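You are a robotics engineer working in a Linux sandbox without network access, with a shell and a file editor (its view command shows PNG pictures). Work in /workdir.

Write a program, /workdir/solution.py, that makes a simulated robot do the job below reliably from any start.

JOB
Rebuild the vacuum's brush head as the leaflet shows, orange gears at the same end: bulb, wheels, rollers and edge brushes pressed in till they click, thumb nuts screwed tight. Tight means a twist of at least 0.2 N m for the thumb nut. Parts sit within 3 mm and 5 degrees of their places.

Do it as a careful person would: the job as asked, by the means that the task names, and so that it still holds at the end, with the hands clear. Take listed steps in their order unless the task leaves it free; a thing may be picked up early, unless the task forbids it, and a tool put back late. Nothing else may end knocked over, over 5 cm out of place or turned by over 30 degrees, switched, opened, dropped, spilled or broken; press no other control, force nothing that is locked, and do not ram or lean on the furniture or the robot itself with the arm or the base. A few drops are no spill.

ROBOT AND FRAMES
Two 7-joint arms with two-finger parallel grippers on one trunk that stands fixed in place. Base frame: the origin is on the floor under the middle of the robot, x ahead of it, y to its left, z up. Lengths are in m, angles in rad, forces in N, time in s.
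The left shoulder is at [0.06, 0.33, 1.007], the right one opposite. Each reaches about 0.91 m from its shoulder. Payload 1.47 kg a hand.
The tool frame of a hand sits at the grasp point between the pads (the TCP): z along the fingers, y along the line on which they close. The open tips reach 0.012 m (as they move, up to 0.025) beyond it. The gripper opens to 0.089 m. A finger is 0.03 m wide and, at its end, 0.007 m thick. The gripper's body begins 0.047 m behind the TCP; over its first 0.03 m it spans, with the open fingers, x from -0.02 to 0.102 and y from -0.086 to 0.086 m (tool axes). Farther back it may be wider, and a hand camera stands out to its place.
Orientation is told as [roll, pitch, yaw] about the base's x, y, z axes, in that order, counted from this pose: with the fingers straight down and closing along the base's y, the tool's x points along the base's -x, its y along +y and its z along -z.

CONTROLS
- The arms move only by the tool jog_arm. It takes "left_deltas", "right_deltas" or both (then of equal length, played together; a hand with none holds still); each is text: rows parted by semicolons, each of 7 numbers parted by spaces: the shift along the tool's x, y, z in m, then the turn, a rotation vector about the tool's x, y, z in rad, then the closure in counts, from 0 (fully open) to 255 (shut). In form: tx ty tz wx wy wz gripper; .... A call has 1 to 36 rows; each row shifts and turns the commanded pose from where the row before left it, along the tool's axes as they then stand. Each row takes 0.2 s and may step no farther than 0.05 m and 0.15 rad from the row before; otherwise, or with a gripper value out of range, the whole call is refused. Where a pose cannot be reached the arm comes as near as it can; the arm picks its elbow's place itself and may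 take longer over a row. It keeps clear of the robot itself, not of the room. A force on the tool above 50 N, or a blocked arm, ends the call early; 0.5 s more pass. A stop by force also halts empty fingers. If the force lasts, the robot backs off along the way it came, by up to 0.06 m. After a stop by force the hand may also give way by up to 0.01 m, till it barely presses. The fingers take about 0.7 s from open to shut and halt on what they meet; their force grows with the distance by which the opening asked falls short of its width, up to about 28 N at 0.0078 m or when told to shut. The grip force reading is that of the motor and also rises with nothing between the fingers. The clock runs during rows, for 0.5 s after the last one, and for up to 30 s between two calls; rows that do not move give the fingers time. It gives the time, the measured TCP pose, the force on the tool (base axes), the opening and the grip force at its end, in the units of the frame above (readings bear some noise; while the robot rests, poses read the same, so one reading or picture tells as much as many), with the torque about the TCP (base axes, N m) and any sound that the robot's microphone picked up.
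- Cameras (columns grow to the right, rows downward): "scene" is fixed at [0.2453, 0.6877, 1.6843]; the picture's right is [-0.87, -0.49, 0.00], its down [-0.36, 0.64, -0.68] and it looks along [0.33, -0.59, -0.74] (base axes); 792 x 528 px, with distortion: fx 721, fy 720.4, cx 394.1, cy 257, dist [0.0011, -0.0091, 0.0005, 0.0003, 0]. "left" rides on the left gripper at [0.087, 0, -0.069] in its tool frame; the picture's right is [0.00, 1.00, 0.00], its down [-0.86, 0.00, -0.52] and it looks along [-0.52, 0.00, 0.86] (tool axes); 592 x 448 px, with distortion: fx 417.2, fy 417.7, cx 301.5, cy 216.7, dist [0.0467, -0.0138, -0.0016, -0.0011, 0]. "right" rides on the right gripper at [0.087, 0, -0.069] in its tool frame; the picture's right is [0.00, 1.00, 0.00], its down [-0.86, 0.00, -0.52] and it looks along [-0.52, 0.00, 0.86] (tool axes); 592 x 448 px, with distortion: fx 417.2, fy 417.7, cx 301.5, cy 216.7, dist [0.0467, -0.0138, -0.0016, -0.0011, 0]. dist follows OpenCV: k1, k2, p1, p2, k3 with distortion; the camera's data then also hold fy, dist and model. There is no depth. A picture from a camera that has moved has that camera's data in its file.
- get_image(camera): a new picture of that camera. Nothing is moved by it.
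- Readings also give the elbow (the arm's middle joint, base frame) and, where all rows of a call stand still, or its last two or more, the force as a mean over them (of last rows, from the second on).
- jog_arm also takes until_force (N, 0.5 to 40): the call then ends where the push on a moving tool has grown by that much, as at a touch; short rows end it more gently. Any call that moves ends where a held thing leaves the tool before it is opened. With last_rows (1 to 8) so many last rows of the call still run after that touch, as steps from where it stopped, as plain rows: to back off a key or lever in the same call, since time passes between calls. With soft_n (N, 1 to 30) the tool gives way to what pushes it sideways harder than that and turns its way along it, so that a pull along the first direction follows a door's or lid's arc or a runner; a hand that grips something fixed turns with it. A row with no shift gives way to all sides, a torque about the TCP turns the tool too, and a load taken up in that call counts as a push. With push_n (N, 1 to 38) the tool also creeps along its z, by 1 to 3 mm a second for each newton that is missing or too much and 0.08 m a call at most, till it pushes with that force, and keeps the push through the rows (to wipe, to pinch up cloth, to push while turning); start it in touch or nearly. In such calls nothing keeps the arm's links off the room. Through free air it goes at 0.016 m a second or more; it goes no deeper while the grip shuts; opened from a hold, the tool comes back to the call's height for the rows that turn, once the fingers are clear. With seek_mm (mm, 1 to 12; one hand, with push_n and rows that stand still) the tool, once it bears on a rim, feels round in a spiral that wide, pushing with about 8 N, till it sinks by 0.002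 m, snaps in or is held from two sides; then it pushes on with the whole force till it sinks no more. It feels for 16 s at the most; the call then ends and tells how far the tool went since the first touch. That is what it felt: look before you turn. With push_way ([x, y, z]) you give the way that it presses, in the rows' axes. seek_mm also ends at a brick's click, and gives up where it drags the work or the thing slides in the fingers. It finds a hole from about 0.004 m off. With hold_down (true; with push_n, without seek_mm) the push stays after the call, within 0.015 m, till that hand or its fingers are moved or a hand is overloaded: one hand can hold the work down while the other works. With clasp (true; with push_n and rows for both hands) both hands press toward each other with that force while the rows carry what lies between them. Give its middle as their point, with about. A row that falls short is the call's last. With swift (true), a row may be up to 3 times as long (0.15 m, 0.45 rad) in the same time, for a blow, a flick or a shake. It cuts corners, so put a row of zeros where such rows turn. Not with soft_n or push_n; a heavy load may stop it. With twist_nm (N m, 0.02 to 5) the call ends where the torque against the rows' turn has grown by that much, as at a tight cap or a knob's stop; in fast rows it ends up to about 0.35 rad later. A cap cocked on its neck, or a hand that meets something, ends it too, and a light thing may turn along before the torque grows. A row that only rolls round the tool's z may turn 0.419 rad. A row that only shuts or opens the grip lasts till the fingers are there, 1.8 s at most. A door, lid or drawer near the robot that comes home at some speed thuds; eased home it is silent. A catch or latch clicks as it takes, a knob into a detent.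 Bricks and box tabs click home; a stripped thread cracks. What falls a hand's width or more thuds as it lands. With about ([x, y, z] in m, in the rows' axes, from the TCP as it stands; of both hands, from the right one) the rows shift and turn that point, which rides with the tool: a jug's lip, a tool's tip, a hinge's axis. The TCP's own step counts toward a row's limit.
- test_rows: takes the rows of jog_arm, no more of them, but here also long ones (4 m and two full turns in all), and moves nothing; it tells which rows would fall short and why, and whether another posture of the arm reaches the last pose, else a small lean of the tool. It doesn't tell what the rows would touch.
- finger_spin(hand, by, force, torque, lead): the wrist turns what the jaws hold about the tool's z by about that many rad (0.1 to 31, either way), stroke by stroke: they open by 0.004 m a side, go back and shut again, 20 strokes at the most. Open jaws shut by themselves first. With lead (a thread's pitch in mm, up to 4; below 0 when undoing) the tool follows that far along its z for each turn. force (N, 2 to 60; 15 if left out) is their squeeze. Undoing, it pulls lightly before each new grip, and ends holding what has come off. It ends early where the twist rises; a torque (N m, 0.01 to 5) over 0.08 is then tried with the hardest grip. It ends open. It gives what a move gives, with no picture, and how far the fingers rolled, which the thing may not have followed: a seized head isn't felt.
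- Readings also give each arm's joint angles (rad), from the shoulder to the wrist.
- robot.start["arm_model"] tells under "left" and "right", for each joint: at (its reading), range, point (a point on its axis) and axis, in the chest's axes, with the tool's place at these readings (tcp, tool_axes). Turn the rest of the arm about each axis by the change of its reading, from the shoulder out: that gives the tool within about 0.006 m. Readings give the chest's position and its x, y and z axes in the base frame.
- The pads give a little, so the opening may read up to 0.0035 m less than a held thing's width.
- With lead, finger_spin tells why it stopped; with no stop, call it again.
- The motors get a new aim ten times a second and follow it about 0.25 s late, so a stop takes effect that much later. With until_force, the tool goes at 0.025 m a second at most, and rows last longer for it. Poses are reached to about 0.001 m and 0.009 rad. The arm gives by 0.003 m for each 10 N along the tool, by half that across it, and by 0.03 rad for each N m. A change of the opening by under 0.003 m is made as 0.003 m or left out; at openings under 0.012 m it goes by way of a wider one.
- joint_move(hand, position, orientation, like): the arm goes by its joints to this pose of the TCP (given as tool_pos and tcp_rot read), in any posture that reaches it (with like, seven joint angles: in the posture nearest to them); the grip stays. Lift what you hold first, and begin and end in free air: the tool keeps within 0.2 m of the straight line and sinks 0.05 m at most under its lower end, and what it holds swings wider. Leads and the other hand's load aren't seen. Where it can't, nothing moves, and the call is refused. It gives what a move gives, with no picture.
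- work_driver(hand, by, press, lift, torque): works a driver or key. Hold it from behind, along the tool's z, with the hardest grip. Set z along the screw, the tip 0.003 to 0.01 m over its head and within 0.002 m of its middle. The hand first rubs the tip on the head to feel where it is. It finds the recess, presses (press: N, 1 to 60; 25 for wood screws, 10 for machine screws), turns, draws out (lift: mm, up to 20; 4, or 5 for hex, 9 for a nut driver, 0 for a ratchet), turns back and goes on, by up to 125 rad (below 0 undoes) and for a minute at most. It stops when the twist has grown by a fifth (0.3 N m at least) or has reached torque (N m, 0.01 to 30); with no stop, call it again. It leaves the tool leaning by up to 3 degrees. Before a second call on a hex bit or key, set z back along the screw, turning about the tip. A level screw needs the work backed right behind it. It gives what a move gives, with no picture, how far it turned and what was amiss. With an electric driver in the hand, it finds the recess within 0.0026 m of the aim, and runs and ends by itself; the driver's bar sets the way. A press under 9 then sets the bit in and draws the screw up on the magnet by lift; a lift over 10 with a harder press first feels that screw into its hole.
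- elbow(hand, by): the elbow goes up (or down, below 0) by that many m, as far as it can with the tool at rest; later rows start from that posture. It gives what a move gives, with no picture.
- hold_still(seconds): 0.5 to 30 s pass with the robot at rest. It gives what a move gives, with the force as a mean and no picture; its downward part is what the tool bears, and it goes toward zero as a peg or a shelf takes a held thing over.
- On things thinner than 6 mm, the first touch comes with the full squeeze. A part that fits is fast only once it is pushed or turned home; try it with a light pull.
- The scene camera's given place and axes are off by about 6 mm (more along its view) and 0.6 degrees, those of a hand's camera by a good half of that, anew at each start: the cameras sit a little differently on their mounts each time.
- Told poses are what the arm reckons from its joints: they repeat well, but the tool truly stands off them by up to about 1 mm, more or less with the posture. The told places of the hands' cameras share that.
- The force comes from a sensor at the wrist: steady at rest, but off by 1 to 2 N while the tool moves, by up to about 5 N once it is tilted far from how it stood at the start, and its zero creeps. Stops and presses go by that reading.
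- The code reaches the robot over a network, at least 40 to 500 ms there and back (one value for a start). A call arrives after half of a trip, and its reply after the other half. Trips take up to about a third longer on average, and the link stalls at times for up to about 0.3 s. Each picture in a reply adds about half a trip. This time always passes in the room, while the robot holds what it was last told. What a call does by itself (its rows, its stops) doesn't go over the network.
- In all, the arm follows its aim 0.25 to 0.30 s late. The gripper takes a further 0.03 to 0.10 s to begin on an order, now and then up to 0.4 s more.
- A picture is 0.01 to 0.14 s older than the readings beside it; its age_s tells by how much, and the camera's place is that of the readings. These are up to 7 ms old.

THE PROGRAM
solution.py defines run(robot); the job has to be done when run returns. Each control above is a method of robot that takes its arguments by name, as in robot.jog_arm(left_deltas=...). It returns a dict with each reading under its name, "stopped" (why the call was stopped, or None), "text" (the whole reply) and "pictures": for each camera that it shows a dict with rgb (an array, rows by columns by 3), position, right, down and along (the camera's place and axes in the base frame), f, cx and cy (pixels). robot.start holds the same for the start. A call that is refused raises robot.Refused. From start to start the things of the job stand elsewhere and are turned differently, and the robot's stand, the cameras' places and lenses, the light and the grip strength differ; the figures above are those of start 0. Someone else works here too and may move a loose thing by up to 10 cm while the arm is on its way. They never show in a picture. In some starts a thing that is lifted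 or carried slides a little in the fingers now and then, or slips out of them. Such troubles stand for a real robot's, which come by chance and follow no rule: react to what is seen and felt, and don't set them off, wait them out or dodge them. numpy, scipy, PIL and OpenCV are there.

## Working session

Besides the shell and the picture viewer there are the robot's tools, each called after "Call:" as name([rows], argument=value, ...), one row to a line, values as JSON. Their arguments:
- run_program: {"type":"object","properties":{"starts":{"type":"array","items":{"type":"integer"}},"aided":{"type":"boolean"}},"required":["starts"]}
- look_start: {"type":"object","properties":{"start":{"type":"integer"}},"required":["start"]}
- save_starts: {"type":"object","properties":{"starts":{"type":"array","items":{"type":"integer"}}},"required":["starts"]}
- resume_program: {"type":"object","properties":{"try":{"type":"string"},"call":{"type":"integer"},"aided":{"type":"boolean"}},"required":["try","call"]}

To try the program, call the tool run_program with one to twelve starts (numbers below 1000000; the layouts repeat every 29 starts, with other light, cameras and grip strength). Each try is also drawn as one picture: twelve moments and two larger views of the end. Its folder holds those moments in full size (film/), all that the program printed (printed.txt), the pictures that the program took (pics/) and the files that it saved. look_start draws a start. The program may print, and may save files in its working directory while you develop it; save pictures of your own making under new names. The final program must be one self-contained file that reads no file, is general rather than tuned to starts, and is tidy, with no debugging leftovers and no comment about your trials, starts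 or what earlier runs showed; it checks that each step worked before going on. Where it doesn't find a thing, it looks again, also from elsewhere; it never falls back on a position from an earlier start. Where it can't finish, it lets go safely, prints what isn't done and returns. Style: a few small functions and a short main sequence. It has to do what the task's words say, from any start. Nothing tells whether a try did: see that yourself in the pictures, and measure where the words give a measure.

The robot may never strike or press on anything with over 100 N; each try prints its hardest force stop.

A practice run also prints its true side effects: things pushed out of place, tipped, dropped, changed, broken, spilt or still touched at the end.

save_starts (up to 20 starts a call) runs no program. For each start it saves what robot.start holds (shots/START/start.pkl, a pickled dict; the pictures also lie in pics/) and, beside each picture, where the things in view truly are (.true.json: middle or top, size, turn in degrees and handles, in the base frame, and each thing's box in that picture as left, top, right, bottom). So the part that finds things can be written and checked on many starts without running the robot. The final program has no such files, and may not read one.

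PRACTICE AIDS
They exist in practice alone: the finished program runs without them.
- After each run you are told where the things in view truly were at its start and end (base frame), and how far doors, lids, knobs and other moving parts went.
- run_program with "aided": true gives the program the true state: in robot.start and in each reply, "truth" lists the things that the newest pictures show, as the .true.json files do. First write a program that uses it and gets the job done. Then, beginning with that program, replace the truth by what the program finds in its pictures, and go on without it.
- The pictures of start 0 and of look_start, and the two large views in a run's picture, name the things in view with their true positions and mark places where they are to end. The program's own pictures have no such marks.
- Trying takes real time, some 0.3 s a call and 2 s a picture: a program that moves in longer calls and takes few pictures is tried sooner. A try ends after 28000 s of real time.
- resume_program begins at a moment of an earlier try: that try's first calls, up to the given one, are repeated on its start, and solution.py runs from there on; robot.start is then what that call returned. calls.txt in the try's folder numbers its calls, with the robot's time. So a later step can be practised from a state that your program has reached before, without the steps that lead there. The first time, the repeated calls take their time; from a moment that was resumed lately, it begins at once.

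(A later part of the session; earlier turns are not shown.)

```bash
cd /workdir; ls; wc -l src/*; ls dev; ls tries 2>/dev/null | tail -30; nproc; free -g
```

```text
dev
pics
runs
shots
solution.py
src
start0
view
  233 src/a_geom.py
  151 src/b_things.py
  232 src/c_view.py
  143 src/d_arm.py
  305 src/e_bench.py
  116 src/f_drag.py
  508 src/g_parts.py
 1688 total
ba.py
base.py
base2.py
brief.py
build.sh
cam.py
crop.py
drops.pkl
e1.py
ed.py
ex1.py
ex10.py
ex11.py
ex12.py
ex13.py
ex14.py
ex2.py
ex3.py
ex4.py
ex5.py
ex6.py
ex7.py
ex8.py
ex9.py
fake.py
j.sh
lay.py
lay2.py
lg.py
logwrap.py
mf1.pkl
mf1.py
mf2.pkl
mf2.py
mk13.py
mk14.py
modelfit.py
models0.py
models1.py
mont.py
off.py
ov.py
refit.py
rep.py
s.sh
tr.py
z.py
2
               total        used        free      shared  buff/cache   available
Mem:               3           0           3           0           0           3
Swap:              0           0           0
```

```bash
cd /workdir; cat src/a_geom.py src/b_things.py
```

```text
import functools
import itertools
from collections import namedtuple

import cv2
import numpy as np
from scipy.spatial import KDTree
from scipy.spatial.transform import Rotation

MM = 1e-3
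TABLE = 0.75                                 # height of the table top
DOWN = np.diag([-1.0, 1.0, -1.0, 1.0])       # a hand with its fingers straight down
X, Y, Z = range(3)


class Trouble(Exception):
    """A step did not work out."""


# ---------------------------------------------------------------- poses (4 x 4, metres)

def shift(x=0.0, y=0.0, z=0.0):
    pose = np.eye(4)
    pose[:3, 3] = x, y, z
    return pose


def turn(x=0.0, y=0.0, z=0.0):
    pose = np.eye(4)
    pose[:3, :3] = cv2.Rodrigues(np.array([x, y, z], float))[0]
    return pose


def at(x=0.0, y=0.0, z=0.0, yaw=0.0):
    """A pose from millimetres and degrees."""
    return shift(x * MM, y * MM, z * MM) @ turn(z=np.radians(yaw))


def nudge(pose, step):
    """A pose shifted, and turned about its own origin, along the axes that it is given in."""
    return shift(*pose[:3, 3] + step[:3]) @ turn(*step[3:]) @ shift(*-pose[:3, 3]) @ pose


def steps(pose):
    return np.r_[pose[:3, 3], Rotation.from_matrix(pose[:3, :3]).as_rotvec()]


def inv(pose):
    return np.linalg.inv(pose)


def carry(pose, points):
    return np.asarray(points) @ pose[:3, :3].T + pose[:3, 3]


def yaw_of(pose):
    return np.arctan2(pose[1, 0], pose[0, 0])


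def raised(pose, by):
    return shift(z=by) @ pose


def backed(hand, by):
    return hand @ shift(z=-by)


def attitude_of(pose):
    return shift(*-pose[:3, 3]) @ pose


def apart(a, b):
    """The distance and the angle between two poses."""
    return np.linalg.norm(steps(inv(a) @ b).reshape(2, 3), axis=1)


def wrap(angle):
    return (angle + np.pi) % (2 * np.pi) - np.pi


def unit(vectors):
    return vectors / np.maximum(np.linalg.norm(vectors, axis=-1, keepdims=True), 1e-12)


def best(results):
    """The result with the highest score, which is the first item of each."""
    return max(results, key=lambda result: result[0], default=None)


# ---------------------------------------------------------------- shapes (given in mm)

def box(x, y, z):
    """A box from three ranges; a single number means that far to either side."""
    return [("box", np.array([(-r, r) if np.isscalar(r) else sorted(r) for r in (x, y, z)]).T * MM)]


def rod(axis, span, radius, centre=(0, 0, 0), rims=True):
    span = (-span, span) if np.isscalar(span) else span
    middle = np.array(centre, float)
    middle[axis] = np.mean(span)
    return [("rod", (axis, middle * MM, radius * MM, np.ptp(span) / 2 * MM, rims))]


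def ball(centre, radius):
    return [("ball", (np.array(centre) * MM, radius * MM))]


def pocket(x, y, half_x, half_y, z, wall):
    """Four walls round an opening."""
    return [solid for s in (-1, 1) for solid in
            box((x + s * half_x, x + s * (half_x + wall)), (y - half_y - wall, y + half_y + wall), z)
            + box((x - half_x, x + half_x), (y + s * half_y, y + s * (half_y + wall)), z)]


def forks(x, y, apart, half_y, notch, z):
    """Two notched plates for an axle; z is their foot, the notch's floor and their top."""
    return [solid for px in (x - apart, x + apart) for solid in
            box((px - 1.5, px + 1.5), (y - half_y, y + half_y), z[:2])
            + box((px - 1.5, px + 1.5), (y - half_y, y - notch), z[1:])
            + box((px - 1.5, px + 1.5), (y + notch, y + half_y), z[1:])]


def spread(length, pitch):
    count = max(int(length / pitch + 0.637), 1)
    return (np.arange(count) + 0.5) / count


class Shape:
    """Boxes, rods and balls: gives points on their outlines and tells what they hide."""

    def __init__(self, solids, pitch=2.0):
        self.pitch = pitch * MM
        self.boxes = np.array([s for kind, s in solids if kind == "box"]).reshape(-1, 2, 3)
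        self.rods = [s for kind, s in solids if kind == "rod"]
        self.balls = [s for kind, s in solids if kind == "ball"]
        edges = [np.zeros((0, 6))] + [self.box_edges(*b) for b in self.boxes]
        self.edges = np.vstack(edges + [self.rod_rims(*r[:4]) for r in self.rods if r[4]])
        self.skin = np.unique(np.vstack([self.outline(eye)[:, :3] for eye in np.r_[np.eye(3), 1 - np.eye(3), [[1, 1, -1]]]]), axis=0)
        self.radius, self.low, self.high = np.linalg.norm(self.skin, axis=1).max(), self.skin.min(0), self.skin.max(0)

    def box_edges(self, low, high):
        edges = []
        for axis, a, b in itertools.product(range(3), (low, high), (low, high)):
            along = low[axis] + spread(high[axis] - low[axis], self.pitch) * (high[axis] - low[axis])
            edge = np.zeros((len(along), 6))
            edge[:, axis], edge[:, axis + 3] = along, 1
            edge[:, (axis + 1) % 3], edge[:, (axis + 2) % 3] = a[(axis + 1) % 3], b[(axis + 2) % 3]
            sides = np.delete(np.eye(3), axis, 0) * 0.05 * MM
            filled = sum(self.holds(edge[:, :3] + s @ sides) * 1 for s in np.array([[1, 1], [1, -1], [-1, 1], [-1, -1]]))
            edges.append(edge[filled % 2 == 1])         # seams within a flat face don't show
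        return np.vstack(edges)

    def holds(self, points):
        return ((points[:, None] > self.boxes[:, 0]) & (points[:, None] < self.boxes[:, 1])).all(2).any(1)

    def circle(self, middle, radius, u, v):
        angle = 2 * np.pi * spread(max(2 * np.pi * radius, 8 * self.pitch), self.pitch)[:, None]
        return np.c_[middle + radius * (np.cos(angle) * u + np.sin(angle) * v), np.cos(angle) * v - np.sin(angle) * u]

    def rod_rims(self, axis, middle, radius, half):
        along, u, v = np.roll(np.eye(3), -axis, 0)
        return np.vstack([self.circle(middle + s * half * along, radius, u, v) for s in (-1, 1)])

    def outline(self, eye):
        """Rows of point and tangent on all edges, with the silhouettes seen from eye."""
        lines = [self.edges]
        for axis, middle, radius, half, _ in self.rods:
            along = np.eye(3)[axis]
            out = (eye - middle) * (1 - along)
            cos = min(radius / max(np.linalg.norm(out), 1e-9), 1)
            line = middle + (2 * spread(2 * half, self.pitch)[:, None] - 1) * half * along
            for side in (-1, 1):
                normal = cos * unit(out) + side * np.sqrt(1 - cos ** 2) * np.cross(along, unit(out))
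                lines.append(np.c_[line + radius * normal, np.tile(along, (len(line), 1))])
        for middle, radius in self.balls:
            sight = unit(eye - middle)
            u = unit(np.cross(sight, [0.6, 0.8, 0]))
            lines.append(self.circle(middle, radius, u, np.cross(sight, u)))
        return np.vstack(lines)

    def near(self, points, margin):
        """Which of the points lie within a margin of the shape's bounds."""
        return ((points > self.low - margin) & (points < self.high + margin)).all(1)

    def distance(self, points):
        """How far each point is from the shape (below 0 inside)."""
        beyond = [np.maximum(self.boxes[:, 0] - points[:, None], points[:, None] - self.boxes[:, 1])]
        for axis, middle, radius, half, _ in self.rods:
            out = np.linalg.norm(np.delete(points - middle, axis, 1), axis=1) - radius
            beyond.append(np.c_[out, np.abs(points - middle)[:, axis] - half, out * 0 - 1][:, None])
        for middle, radius in self.balls:
            beyond.append(np.c_[np.linalg.norm(points - middle, axis=1) - radius, -np.ones((len(points), 2))][:, None])
        beyond = np.hstack(beyond)
        return (np.linalg.norm(np.maximum(beyond, 0), axis=2) + np.minimum(beyond.max(2), 0)).min(1)

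    def hides(self, points, eye):
        """Which of the points lie behind the shape, seen from eye."""
        skin, ray = 0.1 * MM, eye - points + 1e-9

        def slab(low, high, start, way):
            a, b = (low - start) / way, (high - start) / way
            return np.minimum(a, b), np.maximum(a, b)

        def round_span(start, way, radius):
            a, b = (way * way).sum(1), (start * way).sum(1)
            gap = b * b - a * ((start * start).sum(1) - radius ** 2)
            root = np.sqrt(np.abs(gap)) * np.sign(gap)
            return (-b - root) / a, (-b + root) / a

        enter, leave = slab(self.boxes[:, 0] + skin, self.boxes[:, 1] - skin, points[:, None], ray[:, None])
        hidden = (np.maximum(enter.max(2), 0) < np.minimum(leave.min(2), 1)).any(1)
        for axis, middle, radius, half, _ in self.rods:
            across, start = 1 - np.eye(3)[axis], points - middle
            a, b = round_span(start * across, ray * across, radius - skin)
            c, d = slab(skin - half, half - skin, start[:, axis], ray[:, axis])
            hidden |= np.maximum(np.maximum(a, c), 0) < np.minimum(np.minimum(b, d), 1)
        for middle, radius in self.balls:
            a, b = round_span(points - middle, ray, radius - skin)
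            hidden |= np.maximum(a, 0) < b
        return hidden


def gap(shape, pose, things, enough=0.0):
    """The least distance from a shape to any of the things, told up to 12 mm, and no further down than enough."""
    least = 0.012
    for thing in things:
        relative = inv(pose) @ thing.pose
        if least < enough or not shape.near(relative[None, :3, 3], thing.shape.radius + least).any():
            continue
        for solid, points in (shape, carry(relative, thing.shape.skin)), (thing.shape, carry(inv(relative), shape.skin)):
            near = points[solid.near(points, least)]
            least = min(solid.distance(near).min(), least) if len(near) else least
    return least


# ---------------------------------------------------------------- the things of the job
# Millimetres. In the shell, x runs to the gears' end, y to the rear wheels and z up.

def mirrored(half):
    return half(-1) + half(1)


def tray(half_x, half_y):
    return box(half_x, half_y, (0, 4)) + pocket(0, 0, half_x - 3, half_y - 3, (4, 11.3), 3)


SHELL = (box(140, 95, (0, 4.2)) + box(140, (92, 95), (4, 44)) + pocket(-50, 30, 30.8, 1.6, (4, 15), 2.6)
         + pocket(50, 26, 36.3, 19.3, (4, 18), 2.6) + box((13.7, 86.3), (6.7, 45.3), (4, 8)) + rod(Z, (4, 13.6), 8.9, (0, -69, 0))
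         + forks(102, -1.1, 7.5, 7.7, 3.25, (4, 22, 31.6))
         + mirrored(lambda s: box((s * 137, s * 140), 95, (4, 44)) + box((s * 46.4, s * 140), (-95, -92), (4, 44))
                    + box((s * 46.4, s * 55), (-87.8, -84.8), (4, 44)) + box((s * 52.2, s * 55), (-95, -84.8), (4, 44))
                    + box((s * 140, s * 144), 93, (6, 19.6)) + pocket(s * 119, -33, 7, 14, (4, 20), 2.6)
                    + forks(s * 115, 67, 9.5, 7.7, 3.25, (4, 39.4, 48.3))
                    + rod(Z, (4, 44), 7.2, (s * 50, 73, 0)) + rod(Z, (44, 59), 3.1, (s * 50, 73, 0))))
DRIVE_TRAY = (tray(125, 165) + pocket(72.5, 10, 30.6, 1.4, (4, 12.4), 2.8) + pocket(47.5, 62, 52, 2, (4, 12.4), 2.8)
              + pocket(38.5, 128.5, 35.3, 18.7, (4, 12.4), 2.8) + rod(Z, (4, 11.4), 8.9, (-17.5, 0, 0))
              + forks(-22.5, -64.6, 7.5, 7.5, 3.2, (4, 20.5, 26.4))
              + mirrored(lambda s: pocket(65 + s * 27.5, -55, 6.5, 13.5, (4, 12.4), 2.8)
                         + forks(40 + s * 37.5, -124.6, 9.4, 7.6, 3.2, (4, 26.2, 32.6))
                         + box((-93, -77), (s * 114.3, s * 117.3), (4, 24))))
SOLE_TRAY = (tray(152.5, 165) + pocket(0, -72, 61.2, 2.7, (4, 12.2), 2.4)
             + mirrored(lambda s: forks(s * 105, -80, 14.3, 6, 2.8, (4, 13.7, 18.9))
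                        + box((s * 76, s * 84), (-25, 141), (4, 12))))
PLATE = (box(140.2, (-95.2, -54.9), (0, 3)) + box(140.2, (-11.1, 41.2), (0, 3)) + box(97.2, (41, 69.8), (0, 3))
         + box(97.2, (76.3, 95.2), (0, 3)) + box(46.8, (41, 95.2), (0, 3)) + pocket(0, 3, 60.8, 2.7, (3, 13), 2.9)
         + mirrored(lambda s: box((s * 110.9, s * 140.2), (-95.2, 41.2), (0, 3)) + box((s * 53.2, s * 97.2), (41, 95.2), (0, 3))
                    + pocket(s * 127, -33.1, 7.1, 15.6, (3, 12.2), 2.9) + forks(s * 75, -75, 14.5, 6.4, 2.8, (3, 10.4, 16.6))))
BOARD = box(30, 1, 18.7) + box(3.5, 3, (-1, 5)) + mirrored(lambda s: box((s * 15, s * 25), 2.8, (-5, 6)))
BULB = rod(Z, (1, 8.8), 7.2, rims=False) + ball((0, 0, 8.8), 7.2) + ball((0, 0, 1), 7.2) + rod(Z, (-16, -5), 5)
IDLER = rod(X, 5.2, 15.1) + rod(X, 11.8, 2.4)
BLOCK = box(6.1, 13.1, (-20, 10.2)) + mirrored(lambda s: box(6.1, (s * 4.8, s * 13.1), (10.2, 20)))
MOTOR = rod(X, (-35, -27.3), 18.3) + rod(X, (-27.3, 34.6), 18.1) + rod(X, (34.6, 45.4), 2) + rod(X, (45.4, 56), 9.6)
LENS = box(51.2, 1.6, 20)
ROLL = rod(X, (-108, 108.7), 16.3) + rod(X, 123.5, 3.7)
WHEEL = rod(X, 6.6, 22.4) + rod(X, 7, 12.8) + rod(X, 12.8, 2.5)
NUT = rod(Z, 6, 13) + rod(Z, (5.9, 6.05), 2.6)
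ROLLER = rod(X, 11.9, 8.2) + rod(X, 17.8, 1.8, rims=False)
SQUEEGEE = box(59.8, 2, 10.5)
BRUSH = box(5.7, 14.7, (-9.3, 6.3)) + box(3.8, 12.6, (6.3, 9.7))

# Each thing's main colours, as the logarithms of red and of blue over green.
HUES = {"shell": (-0.23, -0.28), "drive tray": (-0.12, 0.17), "sole tray": (0.21, -0.31), "circuit board": (-0.42, -0.33),
        "bulb": (0.06, -0.05), "idler gear": (0.1, -0.14), "bearing block": (0.1, -0.14), "motor": ((0.12, -0.14), (0.67, -0.9)),
        "lens": (0.3, -0.7), "brush roll": (0.36, -0.44), "rear wheel": (0.06, -0.03), "sole plate": (0.11, -0.11),
        "thumb nut": (0.14, -0.16), "front roller": (-0.33, 0.33), "squeegee": (0.94, -0.28), "edge brush": (0.6, -0.68)}

# Marks that tell a part's ends apart: a point inside it, the way from there to its face, and whether that is orange.
MARKS = {"brush roll": np.array([(103, 0, 0, 0, 17 * np.cos(angle), 17 * np.sin(angle), 1) for angle in np.arange(12) * np.pi / 6]),
         "edge brush": np.array([(0, y, 3, *way, way[2] <= 0) for y in (-7, 0, 7) for way in ((0, 0, 6.7), (0, 0, -12.3), (5.7, 0, 0), (-5.7, 0, 0))])}


class Frame:
    """A pose that rides on another frame, or stands by itself. What is loose lies flat on a floor, in any turn."""

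    def __init__(self, base=None, local=np.eye(4), loose=False):
        self.base, self.local, self.loose = base, local, loose

    @property
    def ground(self):
        return np.eye(4) if self.base is None else self.base.pose

    @property
    def pose(self):
        return self.ground @ self.local

    def put(self, pose, base):
        self.base = base
        self.local = inv(self.ground) @ pose

    def rides_on(self, frame):
        return self is frame or (self.base is not None and self.base.rides_on(frame))


class Thing(Frame):
    """A frame with a shape, the turns about z that leave it the same, and the attitudes in which it may lie loose."""

    def __init__(self, name, solids, base, local=np.eye(4), turns=(0,), rests=(), loose=False):
        super().__init__(base, local, loose)
        self.name, self.shape, self.rests = name, Shape(solids), [turn(), *rests]
        self.turns = [at(yaw=yaw) for yaw in turns]
        self.sure = 0.5 if len(turns) > 2 else 0.37        # the support from which it counts as seen

    @property
    def points(self):
        return carry(self.pose, self.shape.skin)


# The fingers close along that axis of the part, on that width, with their tips at that height over the spot.
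Grip = namedtuple("Grip", "axis width tips spot", defaults=[(0, 0, 0)])


class Part(Thing):
    """A thing with its seat and the grips that take it there.

    For a part that lies astray there are further grips, the rolls about x that leave it the same,
    and the attitudes in which it stays standing when it is let go.
    """

    def __init__(self, name, solids, base, local, seat, grips, odd_grips=(), rolls=(0,), stands=(turn(),), clicks=False,
                 turns=(0, 180), **options):
        super().__init__(name, solids, base, local, turns, **options)
        self.seat, self.grips, self.odd_grips, self.stands, self.clicks = seat, grips, list(odd_grips), stands, clicks
        self.plan, self.misses = None, []                   # how it was last taken up, and the hand poses that missed it
        self.scale = 0.5 if name == "idler gear" else 1     # in small pictures, its teeth merge into a plain rim
        self.alike = np.array([same @ turn(x=np.radians(roll)) for same in self.turns for roll in rolls])


def parts_in_order(shell, drive, sole):
    """The parts in the order of the leaflet's steps."""
    both, any_angle = (1, -1), range(0, 360, 20)

    def ends(axis, width, tips, x):
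        return [Grip(axis, width, tips, (s * x, 0, 0)) for s in both]

    plate = Part("sole plate", PLATE, sole, at(0, 58, 12.3), Frame(shell, at(z=44)), [Grip(Y, 11.2, 1.5, (0, 3, 3))],
                 turns=[0], stands=(), loose=True)
    return [
        Part("circuit board", BOARD, drive, at(72.5, 10, 23), Frame(shell, at(-50, 30, 23)), [Grip(Y, 6, -5)],
             [Grip(X, 60, -1.5, (0, 0, -8)), *ends(Z, 37.4, -1.5, 29)], turns=[0], stands=()),
        Part("bulb", BULB, drive, at(-17.5, 0, 20.2), Frame(shell, at(0, -69, 20.2)), [Grip(Y, 14.2, -4.5), Grip(Y, 14.2, -2, (0, 0, 4))],
             [Grip(Y, 10, -3, (0, 0, -19))], turns=any_angle, stands=(), clicks=True),
        Part("idler gear", IDLER, drive, at(-22.5, -64.6, 23), Frame(shell, at(102, -1.1, 27.5)), [Grip(Y, 30, -10), Grip(Y, 30, -3)],
             [Grip(X, 10.4, 4)], rolls=any_angle),
        *[Part("bearing block", BLOCK, drive, at(65 + s * 27.5, -55, 24.1), Frame(shell, at(s * 119, -33, 24.2)),
               [Grip(Y, 26.2, 0), Grip(X, 12.2, 11.8)],
               [Grip(axis, width, -1, (0, 0, z)) for axis, width in ((Y, 26.2), (X, 12.2)) for z in (8, -8)]) for s in both],
        Part("motor", MOTOR, drive, at(38.5, 128.5, 22), Frame(shell, at(50, 27, 26)), [Grip(Y, 36.2, -6.5)],
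             ends(Y, 36.2, -4, 18), turns=[0], rolls=any_angle),
        Part("lens", LENS, drive, at(47.5, 62, 24.1), Frame(shell, at(0, -90, 24.2)), [Grip(Y, 3.2, 3)],
             [*ends(Z, 40, -0.5, 40), *ends(Y, 3.2, 0, 35)], rolls=(0, 180), stands=()),
        Part("brush roll", ROLL, drive, at(-85, 0, 27.8, 90), Frame(shell, at(0, -33, 39)), [Grip(Y, 34.5, -11)],
             [Grip(Y, 34.5, -4), *ends(Y, 34.5, -4, 35)], turns=[0], rolls=any_angle),
        *[Part("rear wheel", WHEEL, drive, at(40 + s * 37.5, -124.6, 28.9), Frame(shell, at(s * 115, 67, 42.5)),
               [Grip(X, 13.6, 8)], [Grip(Y, 44.8, -4)], rolls=any_angle, clicks=True) for s in both],
        plate,
        *[Part("thumb nut", NUT, sole, at(z=10.2), Frame(shell, at(s * 50, 73, 54.5)), [Grip(Y, 26, -4.5)],
               [Grip(Y, 26, 0, (0, 0, 2))], turns=any_angle, rolls=(0, 180), loose=True) for s in both],
        *[Part("front roller", ROLLER, sole, at(s * 105, -80, 15.8), Frame(plate, at(s * 75, -75, 12.2)),
               [Grip(Y, 16.4, -7), Grip(Y, 16.4, -2)], rolls=any_angle, clicks=True) for s in both],
        Part("squeegee", SQUEEGEE, sole, at(0, -72, 14.3), Frame(plate, at(0, 3, 13.5)), [Grip(Y, 4, 1.5)],
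             [*ends(Z, 21, -0.9, 42), *ends(Y, 4, 0, 40)], rolls=(0, 180), stands=()),
        *[Part("edge brush", BRUSH, sole, at(z=13.3), Frame(plate, at(s * 127, -33.1, 12.3)),
               [Grip(Y, 29.4, 1), Grip(X, 11.4, 1), Grip(Y, 29.4, 0, (0, 0, 3))], [Grip(X, 11.4, -3), Grip(Z, 19, -3)],
               rests=[turn(y=np.pi / 2)], stands=[turn(y=-0.26)], loose=True, clicks=True) for s in both]]
```

```bash
cd /workdir; cat src/c_view.py src/d_arm.py
```

```text
# ---------------------------------------------------------------- pictures and model fitting

MOUNT = np.array([[0, -0.856, -0.517, 0.0867],       # a hand's camera in its tool frame
                  [1, 0, 0, 0],
                  [0, -0.517, 0.856, -0.0692],
                  [0, 0, 0, 1.0]])


def tip_reach(opening):
    """How far the finger tips stand beyond the TCP."""
    return np.interp(opening, [0, 0.02, 0.04, 0.06, 0.075, 0.089], [0.025, 0.0249, 0.0237, 0.0209, 0.0173, 0.012])


@functools.cache
def hand_shape(opening_mm, grown=0):
    """The fingers, the gripper with its camera and the wrist, in the tool frame."""
    inner, tip = opening_mm / 2 - grown, tip_reach(opening_mm * MM) / MM + grown
    sections = [(15.5, 7, 0, 38), (12, 14, 9.5, 38), (16, 17, 38, 80), (9, 30, 50, 58), (9, 50, 58, 80)]
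    fingers = mirrored(lambda s: [solid for wide, thick, start, end in sections for solid in
                                  box(wide + grown, (s * inner, s * (inner + thick + 2 * grown)), (tip - end, tip - start))])
    body = box((-20, 50), max(60, inner + 42), (-77, -47)) + box((50, 102), 50, (-95, -47)) + rod(Z, (-250, -77), 48)
    return Shape(fingers) if grown else Shape(fingers + body, pitch=3)


class View:
    """A picture with its camera's lens and pose, and the hand that is in the way."""

    def __init__(self, picture, mount, tool, opening, scale=1):
        self.focal = scale * np.array([picture["f"], picture.get("fy", picture["f"])])
        self.centre = scale * np.array([picture["cx"] + 0.5, picture["cy"] + 0.5]) - 0.5
        self.dist = np.array(picture.get("dist", np.zeros(5)), float)
        self.mount, self.tool, self.fingers = mount, tool, hand_shape(round(opening / MM), grown=1)
        rgb = cv2.resize(picture["rgb"].astype(np.float32), None, fx=scale, fy=scale, interpolation=cv2.INTER_AREA)
        tones = np.log(cv2.GaussianBlur(rgb, (0, 0), 0.8) + 12)
        grey = tones.mean(2, keepdims=True)
        self.tones = np.dstack([grey, cv2.GaussianBlur(tones - grey, (0, 0), 0.7) * 1.3])
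        dx, dy = (cv2.Sobel(self.tones, cv2.CV_32F, *order, scale=1 / 8) for order in ((1, 0), (0, 1)))
        strength = (dx * dx + dy * dy).sum(2, keepdims=True) + 0.04 ** 2
        self.grain = np.dstack([(dx * dx - dy * dy).sum(2), 2 * (dx * dy).sum(2)]) / strength
        self.hues, self.gates = (tones - tones[..., 1:2])[..., ::2], {}

    def gate(self, thing):
        """Where the picture has a thing's colour, or is right next to it (0 to 1)."""
        if thing.name not in self.gates:
            hues = np.float32(HUES[thing.name]).reshape(-1, 2)
            off = np.min([np.linalg.norm(self.hues - hue, axis=2) / (0.13 + 0.2 * np.linalg.norm(hue)) for hue in hues], axis=0)
            fringe = 2 + int((0.004 if thing.name == "edge brush" else 0.001) / self.pixel_size(thing.pose[:3, 3]))
            self.gates[thing.name] = cv2.dilate((2 - off).clip(0, 1), np.ones((2 * fringe + 1,) * 2))
        return self.gates[thing.name]

    @property
    def camera(self):
        return self.tool @ self.mount.local

    def pixels(self, points):
        x, y, z = carry(inv(self.camera), points).T
        x, y = (np.array([x, y]) / np.maximum(z, 1e-3)).clip(-1.2, 1.2)
        (k1, k2, p1, p2, k3), r = self.dist, x * x + y * y
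        radial = 1 + r * (k1 + r * (k2 + r * k3))
        return self.centre + self.focal * np.c_[x * radial + 2 * p1 * x * y + p2 * (r + 2 * x * x),
                                                y * radial + 2 * p2 * x * y + p1 * (r + 2 * y * y)]

    def pixel_size(self, point):
        return np.linalg.norm(point - self.camera[:3, 3], axis=-1) / self.focal[0]

    def outline(self, thing, scene, spacing=3, framed=True):
        """Points so many pixels apart on what is in sight of a thing's outline (in its own frame), with their normals in the picture."""
        pose = thing.pose
        lines = thing.shape.outline((inv(pose) @ self.camera)[:3, 3])
        lines = lines[np.arange(0, len(lines), max(spacing * self.pixel_size(pose[:3, 3]) / thing.shape.pitch, 1)).astype(int)]
        points = carry(pose, lines[:, :3])
        pixels = self.pixels(points)
        way = self.pixels(carry(pose, lines[:, :3] + lines[:, 3:] * MM)) - pixels
        keep = np.linalg.norm(way, axis=1) * self.pixel_size(points) > 0.3 * MM
        screens = [(other.shape, other.pose) for other in scene]
        if framed:
            keep &= ((pixels > 4) & (pixels < np.array(self.tones.shape[1::-1]) - 5)).all(1)
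            screens.append((self.fingers, self.tool))
        for shape, place in screens:
            back = inv(place)
            keep[keep] = ~shape.hides(carry(back, points[keep]), (back @ self.camera)[:3, 3])
        return lines[keep, :3], unit(way[keep, ::-1] * [1, -1])

    def credit(self, thing):
        """A factor on a thing's support, for how far the picture is orange or not where its marks are."""
        if thing.name not in MARKS:
            return 1
        inside, way, orange = np.split(MARKS[thing.name], [3, 6], axis=1)
        facing = (unit(way) @ unit((inv(thing.pose) @ self.camera)[:3, 3])).clip(0.01) ** 2
        red, blue = sample(self.hues, self.pixels(carry(thing.pose, (inside + way) * MM))[None])[0].T
        return 1.2 - 0.9 * np.average(np.abs(((red - blue - 1) / 0.4).clip(0, 1) - orange[:, 0]), weights=facing)

    def blot_out(self, things):
        """Disregard the edges that these things account for."""
        known = np.zeros_like(self.grain)
        for _, thing, points, normals in traces([self], things, things):
            for pixel, way in zip(np.rint(self.pixels(carry(thing.pose, points))).astype(int).tolist(), doubled(normals).tolist()):
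                cv2.circle(known, pixel, 2, way, -1)
        self.grain *= (self.grain * known).sum(2, keepdims=True) < 0.2

    def edge_field(self, things, grid, cell):
        """For eight directions, how much the picture shows an edge of these things' colours at each point of a grid."""
        gate = np.max([self.gate(thing) for thing in things], axis=0)[..., None]
        grain = cv2.GaussianBlur(self.grain * gate, (0, 0), max(0.5 * cell / self.pixel_size(grid.mean((0, 1, 2))), 0.5))
        grain = np.array([sample(grain, self.pixels(layer.reshape(-1, 3)).reshape(*layer.shape[:2], 2)) for layer in grid])
        return np.array([np.rint(grain @ np.float32([40 * np.cos(way), 40 * np.sin(way)])) for way in np.arange(8) * np.pi / 4], np.int16)

    def nearest_edges(self, thing, pixels, normals, reach):
        """The offset to the likeliest edge along each normal, and how clear that edge is (0 to 1)."""
        offsets = np.arange(-reach - 0.5, reach + 0.6, 0.5)

        def tones(out, aside):
            return sample(self.tones, (pixels + aside * normals[:, ::-1] * [1, -1])[:, None] + (offsets + out)[:, None] * normals[:, None])

        contrast = np.linalg.norm(sum(tones(0.7, aside) - tones(-0.7, aside) for aside in (-1.5, 0, 1.5)), axis=2) / 4.2
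        before, middle, after = contrast[:, :-2], contrast[:, 1:-1], contrast[:, 2:]
        clear = (middle >= before) * (middle > after) * middle ** 2 / (middle ** 2 + 0.05 ** 2)
        clear *= sample(self.gate(thing), pixels[:, None] + offsets[1:-1, None] * normals[:, None])
        best = np.arange(len(pixels)), (clear * np.exp(-(offsets[1:-1] / reach) ** 2)).argmax(1)
        bend = np.maximum(2 * middle - before - after, 1e-9)[best]
        return offsets[1:-1][best[1]] + (0.25 * (after - before)[best] / bend).clip(-0.5, 0.5), clear[best]


def sample(image, pixels):
    return cv2.remap(image, pixels.astype(np.float32), None, cv2.INTER_LINEAR)


def doubled(normals):
    """Directions at twice the angle, so that opposite ones are alike; a view's grain is told in this way."""
    return np.c_[normals[:, 0] ** 2 - normals[:, 1] ** 2, 2 * normals[:, 0] * normals[:, 1]]


def traces(views, shown, scene, **options):
    found = [(view, thing, *view.outline(thing, scene, **options)) for view in views for thing in shown]
    return [trace for trace in found if len(trace[2])]


def support(view, shown, scene, strict=True):
    """How well a picture's edges bear out the outlines of these things: near 0 by chance, 1 at best.

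    If strict, the direction in which they do so least counts most, so that one long edge is not enough.
    """
    found, sought = np.zeros((2, 2)), 2.5 * np.eye(2)
    for _, thing, points, normals in traces([view], shown, scene):
        pixels = view.pixels(carry(thing.pose, points))[None]
        votes = (sample(view.grain, pixels)[0] * doubled(normals)).sum(1) * sample(view.gate(thing), pixels)[0]
        found, sought = found + normals.T * votes @ normals, sought + normals.T @ normals
    return np.sort(np.linalg.eigvals(np.linalg.solve(sought, found)).real) @ [0.7, 0.3] if strict else found.trace() / sought.trace()


def fit(views, shown, scene, free, reaches=(4, 3, 2.5, 2, 2)):
    """Move the free frames till the shown things' outlines lie on the pictures' edges.

    free tells for each frame how far it may be off (in mm and degrees, along the axes of what it rides on).
    """
    stiffness = np.concatenate([np.array(slack) * np.repeat([MM, np.pi / 180], 3) + 1e-6 for slack in free.values()]) ** -2
    moved, outlines = np.zeros(len(stiffness)), traces(views, shown, scene)
    for reach in reaches:
        normal_matrix, pull = np.diag(stiffness), -stiffness * moved
        for view, thing, points, normals in outlines:
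            points, camera = carry(thing.pose, points), view.camera
            offsets, clear = view.nearest_edges(thing, view.pixels(points), normals, reach)
            local = carry(inv(camera), points)
            push = np.c_[normals, -(normals * local[:, :2]).sum(1) / local[:, 2]] * view.focal[0] / local[:, 2:] @ camera[:3, :3].T
            slopes = []
            for frame in free:
                sign, axes, pose = (-1, view.tool, camera) if frame is view.mount else (thing.rides_on(frame), frame.ground, frame.pose)
                slopes += [sign * push @ axes[:3, :3], sign * np.cross(points - pose[:3, 3], push) @ axes[:3, :3]]
            slopes, weights = np.hstack(slopes), 0.3 * clear / (1 + (offsets / (0.35 * reach)) ** 2) ** 2
            normal_matrix += slopes.T @ (slopes * weights[:, None])
            pull += slopes.T @ (weights * offsets)
        step = np.linalg.solve(normal_matrix, pull)
        moved += step
        for frame, part in zip(free, step.reshape(-1, 6)):
            frame.local = nudge(frame.local, part)


def search(views, frame, shown, poses, reach, cell, count, allowed=None):
    """The likeliest poses of a frame: each of these is slid through a grid of cells, by up to reach along the base's axes."""
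    origin, start, outlines = poses[0][:3, 3], frame.local, []
    radius = max(np.linalg.norm((thing.pose - frame.pose)[:3, 3]) + thing.shape.radius for thing in shown)
    for pose in poses:
        frame.put(pose, frame.base)
        found = traces(views, shown, shown, spacing=radius / 11 / views[0].pixel_size(origin), framed=max(reach) < 0.03)
        outlines.append(np.vstack([np.zeros((0, 5))] + [
            np.c_[np.full(len(points), views.index(view)), np.rint(np.arctan2(*normals.T[::-1]) * 8 / np.pi) % 8,
                  np.rint((carry(thing.pose, points) - origin) / cell)[:, ::-1]] for view, thing, points, normals in found]).astype(int))
    frame.local, slide = start, np.ceil(np.array(reach[::-1]) / cell).astype(int)
    low, high = (pick(np.vstack(outlines)[:, 2:], axis=0, initial=0) for pick in (np.min, np.max))

    def cells(first, last):
        return origin + cell * (np.indices(last - first + 1).transpose(1, 2, 3, 0) + first)[..., ::-1]

    fields = [view.edge_field(shown, cells(low - slide, high + slide), cell) for view in views]
    places, (deep, wide, long), barred, peaks = cells(-slide, slide), 2 * slide + 1, -5000, []
    blank = np.zeros((deep, wide, long), np.int16)
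    if allowed:
        blank[~allowed(places.reshape(-1, 3)).reshape(blank.shape)] = barred
    for pose, outline in zip(poses, outlines):
        score = blank.copy()
        if allowed:
            score[places[:, 0, 0, 2] + (outline[:, 2].min(initial=0) + 1) * cell < TABLE] = barred
        for view, way, k, j, i in (outline - [0, 0, *low]).tolist():
            score += fields[view][way, k:k + deep, j:j + wide, i:i + long]
        for _ in range(3):
            peak = np.unravel_index(score.argmax(), score.shape)
            peaks.append((score[peak] / (len(outline) + 10), shift(*places[peak] - origin) @ pose))
            score[tuple(slice(max(index - 2, 0), index + 3) for index in peak)] = barred
    return varied(*map(np.array, zip(*peaks)), count, 1.5 * cell, radius)


def varied(scores, poses, count, least, radius):
    """So many well-scoring poses that are not much alike, and rather not all in one place."""
    chosen = []
    while len(chosen) < count and scores.max() > -1000:
        chosen.append(poses[scores.argmax()])
        distances = np.linalg.norm((poses - chosen[-1])[:, :3, 3], axis=1)
        angles = np.linalg.norm((poses - chosen[-1])[:, :3, :3], axis=(1, 2)) / 2 ** 0.5
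        scores = np.where(distances + 0.5 * radius * angles < least, -np.inf, scores * np.where(distances < radius, 0.88, 1))
    return chosen


def swept(pose, sweep, step):
    """A pose turned about the vertical by up to sweep either way, in steps."""
    return [nudge(pose, np.eye(6)[5] * angle) for angle in np.linspace(-sweep, sweep, 2 * int(sweep / step + 0.99) + 1)]


def glide(view, thing, shown, span, sweep, cell, count):
    """The likeliest poses of a thing that may have slid on the level by span, and turned by sweep."""
    return search([view], thing, shown, swept(thing.pose, sweep, 1.5 * cell / thing.shape.radius), (span, span, 0), cell, count)


# ---------------------------------------------------------------- arms

HOVER = TABLE + 0.145        # at this height of the TCP, a held part clears everything on the table


def hand_pose(point, yaw, lean=(0, 0)):
    """A hand turned by yaw (at pi its camera is on the far side), then leant by a level rotation vector."""
    return shift(*point) @ turn(*lean) @ turn(z=yaw) @ DOWN


def lean_of(pose):
    axis = np.cross([0, 0, -1.0], pose[:3, 2])
    return unit(axis)[:2] * np.arctan2(np.linalg.norm(axis), -pose[2, 2])


class Arm(Frame):
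    """One arm with its gripper and camera; as a frame, it is the measured tool pose."""

    def __init__(self, robot, side):
        super().__init__()
        self.robot, self.side, self.sign = robot, side, 1 if side == "left" else -1
        model, chest = robot.start["arm_model"][side], np.array(robot.start["chest position"])
        self.zero, self.limits = np.array(model["at"]), np.array(model["range"])
        self.pivots, self.axes = np.array(model["point"]) + chest, unit(np.array(model["axis"], float))
        self.zero_tool = shift(*(chest + model["tcp"])) @ turn(*Rotation.from_matrix(np.array(model["tool_axes"]).T).as_rotvec())
        self.shoulder = chest + [0.06, self.sign * 0.33, 0]
        self.mount = Frame(local=MOUNT)
        self.home = hand_pose([0.42, self.sign * 0.42, TABLE + 0.23], np.pi)
        self.closure = self.clicks = 0
        self.note(robot.start)
        self.aim = self.pose

    def note(self, reply):
        self.reply = reply
        self.clicks += "snap" in reply.get("heard", "")
        self.local = shift(*self.read("tool_pos")) @ turn(*Rotation.from_euler("xyz", self.read("tcp_rot")).as_rotvec()) @ DOWN

    def read(self, name):
        return self.reply[f"{self.side}_{name}"]

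    def holds(self, width):
        return max(width - 0.005, 0.001) < self.read("gripper_width") < width + 0.004

    def bearing(self, pose):
        return np.arctan2(*(pose[:3, 3] - self.shoulder)[1::-1])

    def heading(self, pose):
        """The hand's yaw, counted so that the wrist's stop is never crossed between two headings."""
        yaw = yaw_of(turn(*-lean_of(pose)) @ pose @ DOWN)
        return self.bearing(pose) + (yaw - self.bearing(pose)) % (2 * np.pi)

    def posture(self, pose):
        """The joint angles for a pose with the elbow up, or None where it is not within easy reach."""
        bearing = self.bearing(pose)
        angles = np.array([-self.sign * bearing, 0.6, 0, 1.5, 0, 0.9, self.sign * (self.heading(pose) - bearing - np.pi)])
        for _ in range(20):
            link, axes, pivots = np.eye(4), [], []
            for axis, pivot, angle in zip(self.axes, self.pivots, angles - self.zero):
                axes.append(link[:3, :3] @ axis)
                pivots.append(carry(link, pivot))
                link = link @ shift(*pivot) @ turn(*axis * angle) @ shift(*-pivot)
            tool = link @ self.zero_tool
            miss = np.r_[(pose - tool)[:3, 3], steps(pose @ inv(tool))[3:], -angles[2]]
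            if np.abs(miss).max() < 1e-3:
                within = (angles > self.limits[:, 0] + 0.1).all() and (angles < self.limits[:, 1] - 0.1).all()
                return angles if within and angles[3] > 0.62 and abs(angles[6]) < 2.8 else None
            slopes = np.vstack([np.cross(axes, tool[:3, 3] - pivots).T, np.transpose(axes), np.eye(7)[2]])
            step = np.linalg.solve(slopes.T @ slopes + 1e-4 * np.eye(7), slopes.T @ miss)
            angles += step / max(1, 2 * np.abs(step).max())
        return None

    def reaches(self, *poses):
        return all(self.posture(pose) is not None for pose in poses)

    def settle(self, pose):
        """Go through free air to a pose, taking the elbow-up posture."""
        try:
            self.note(self.robot.joint_move(hand=self.side, position=pose[:3, 3].tolist(), like=self.posture(pose).tolist(),
                                            orientation=Rotation.from_matrix((pose @ DOWN)[:3, :3]).as_euler("xyz").tolist()))
            self.aim = self.pose if self.reply["stopped"] else pose
        except self.robot.Refused:
            self.move(pose)

    def between(self, start, goal, pace):
        a, b = (np.r_[pose[:3, 3], self.heading(pose), lean_of(pose)] for pose in (start, goal))
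        size = max(np.linalg.norm((b - a)[:3]) / pace, (abs(b[3] - a[3]) + np.linalg.norm((b - a)[4:])) / 0.14)
        return [hand_pose(c[:3], c[3], c[4:]) for c in np.linspace(a, b, int(size + 1.999))[1:]]

    def jog(self, path, **options):
        rows = ";".join(" ".join(f"{x:.6f}" for x in steps(inv(a) @ b)) + f" {self.closure}" for a, b in zip(path, path[1:]))
        self.note(self.robot.jog_arm(**{f"{self.side}_deltas": rows}, **options))
        self.aim = self.pose
        return not self.reply["stopped"] and not any("out of reach" in key for key in self.reply)

    def move(self, *goals, pace=0.045, opening=None, **options):
        """Go through these poses; tells whether the last one was reached without a stop."""
        if opening is not None:
            self.closure = round(255 * np.clip(1 - opening / 0.089, 0, 1))
        path = [self.aim]
        for goal in goals:
            path += self.between(path[-1], goal, pace)
        path += path * (len(path) == 1)
        if not all(self.jog(path[first:first + 37], **options) for first in range(0, len(path) - 1, 36)):
            return False
        if (apart(path[-1], self.pose) < [0.002, 0.02]).all():      # so small a miss is mostly chance
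            self.aim = nudge(path[-1], 0.35 * np.r_[(self.pose - path[-1])[:3, 3], steps(self.pose @ inv(path[-1]))[3:]])
        return True

    def push(self, newtons, *path, **options):
        """Bear down with that force, on the way through these poses and for a moment at the last."""
        path = [self.pose, *path]
        self.jog(path + path[-1:] * 4, push_n=newtons, push_way=(self.pose[:3, :3].T @ [0, 0, -1]).tolist(), **options)

    def ease(self):
        """Take the strain out of the arm after a push."""
        self.push(2, soft_n=1)

    def rise(self, by, pace=0.045):
        return self.move(raised(self.pose, by), pace=pace)

    def travel(self, goal, opening=None):
        """Go up, across and down to a pose; gently, if something is held."""
        path = [raised(pose, max(HOVER - pose[2, 3], 0)) for pose in (self.pose, goal)]
        free = self.move(*path, goal, opening=opening, pace=0.03 if self.closure == 255 else 0.045)
        if free and apart(self.pose, goal)[0] > 0.003:
            self.move(goal)
        if apart(self.pose, goal)[0] > 0.01:
            raise Trouble(f"the {self.side} arm was stopped on its way: {self.reply['stopped']}")

    def park(self):
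        """Go aside; what is held stays over the table."""
        home = shift(x=0.18 * (self.closure == 255)) @ self.home
        if apart(self.aim, home)[0] > 0.01:
            if self.pose[2, 2] < -0.4:
                self.travel(home)
            if abs(self.read("joint angles")[2]) > 0.25 or self.pose[2, 2] > -0.9:
                self.settle(home)

    def look(self, scale=1):
        picture = self.robot.get_image(camera=self.side)["pictures"][self.side]
        return View(picture, self.mount, self.pose, self.read("gripper_width"), scale)
```

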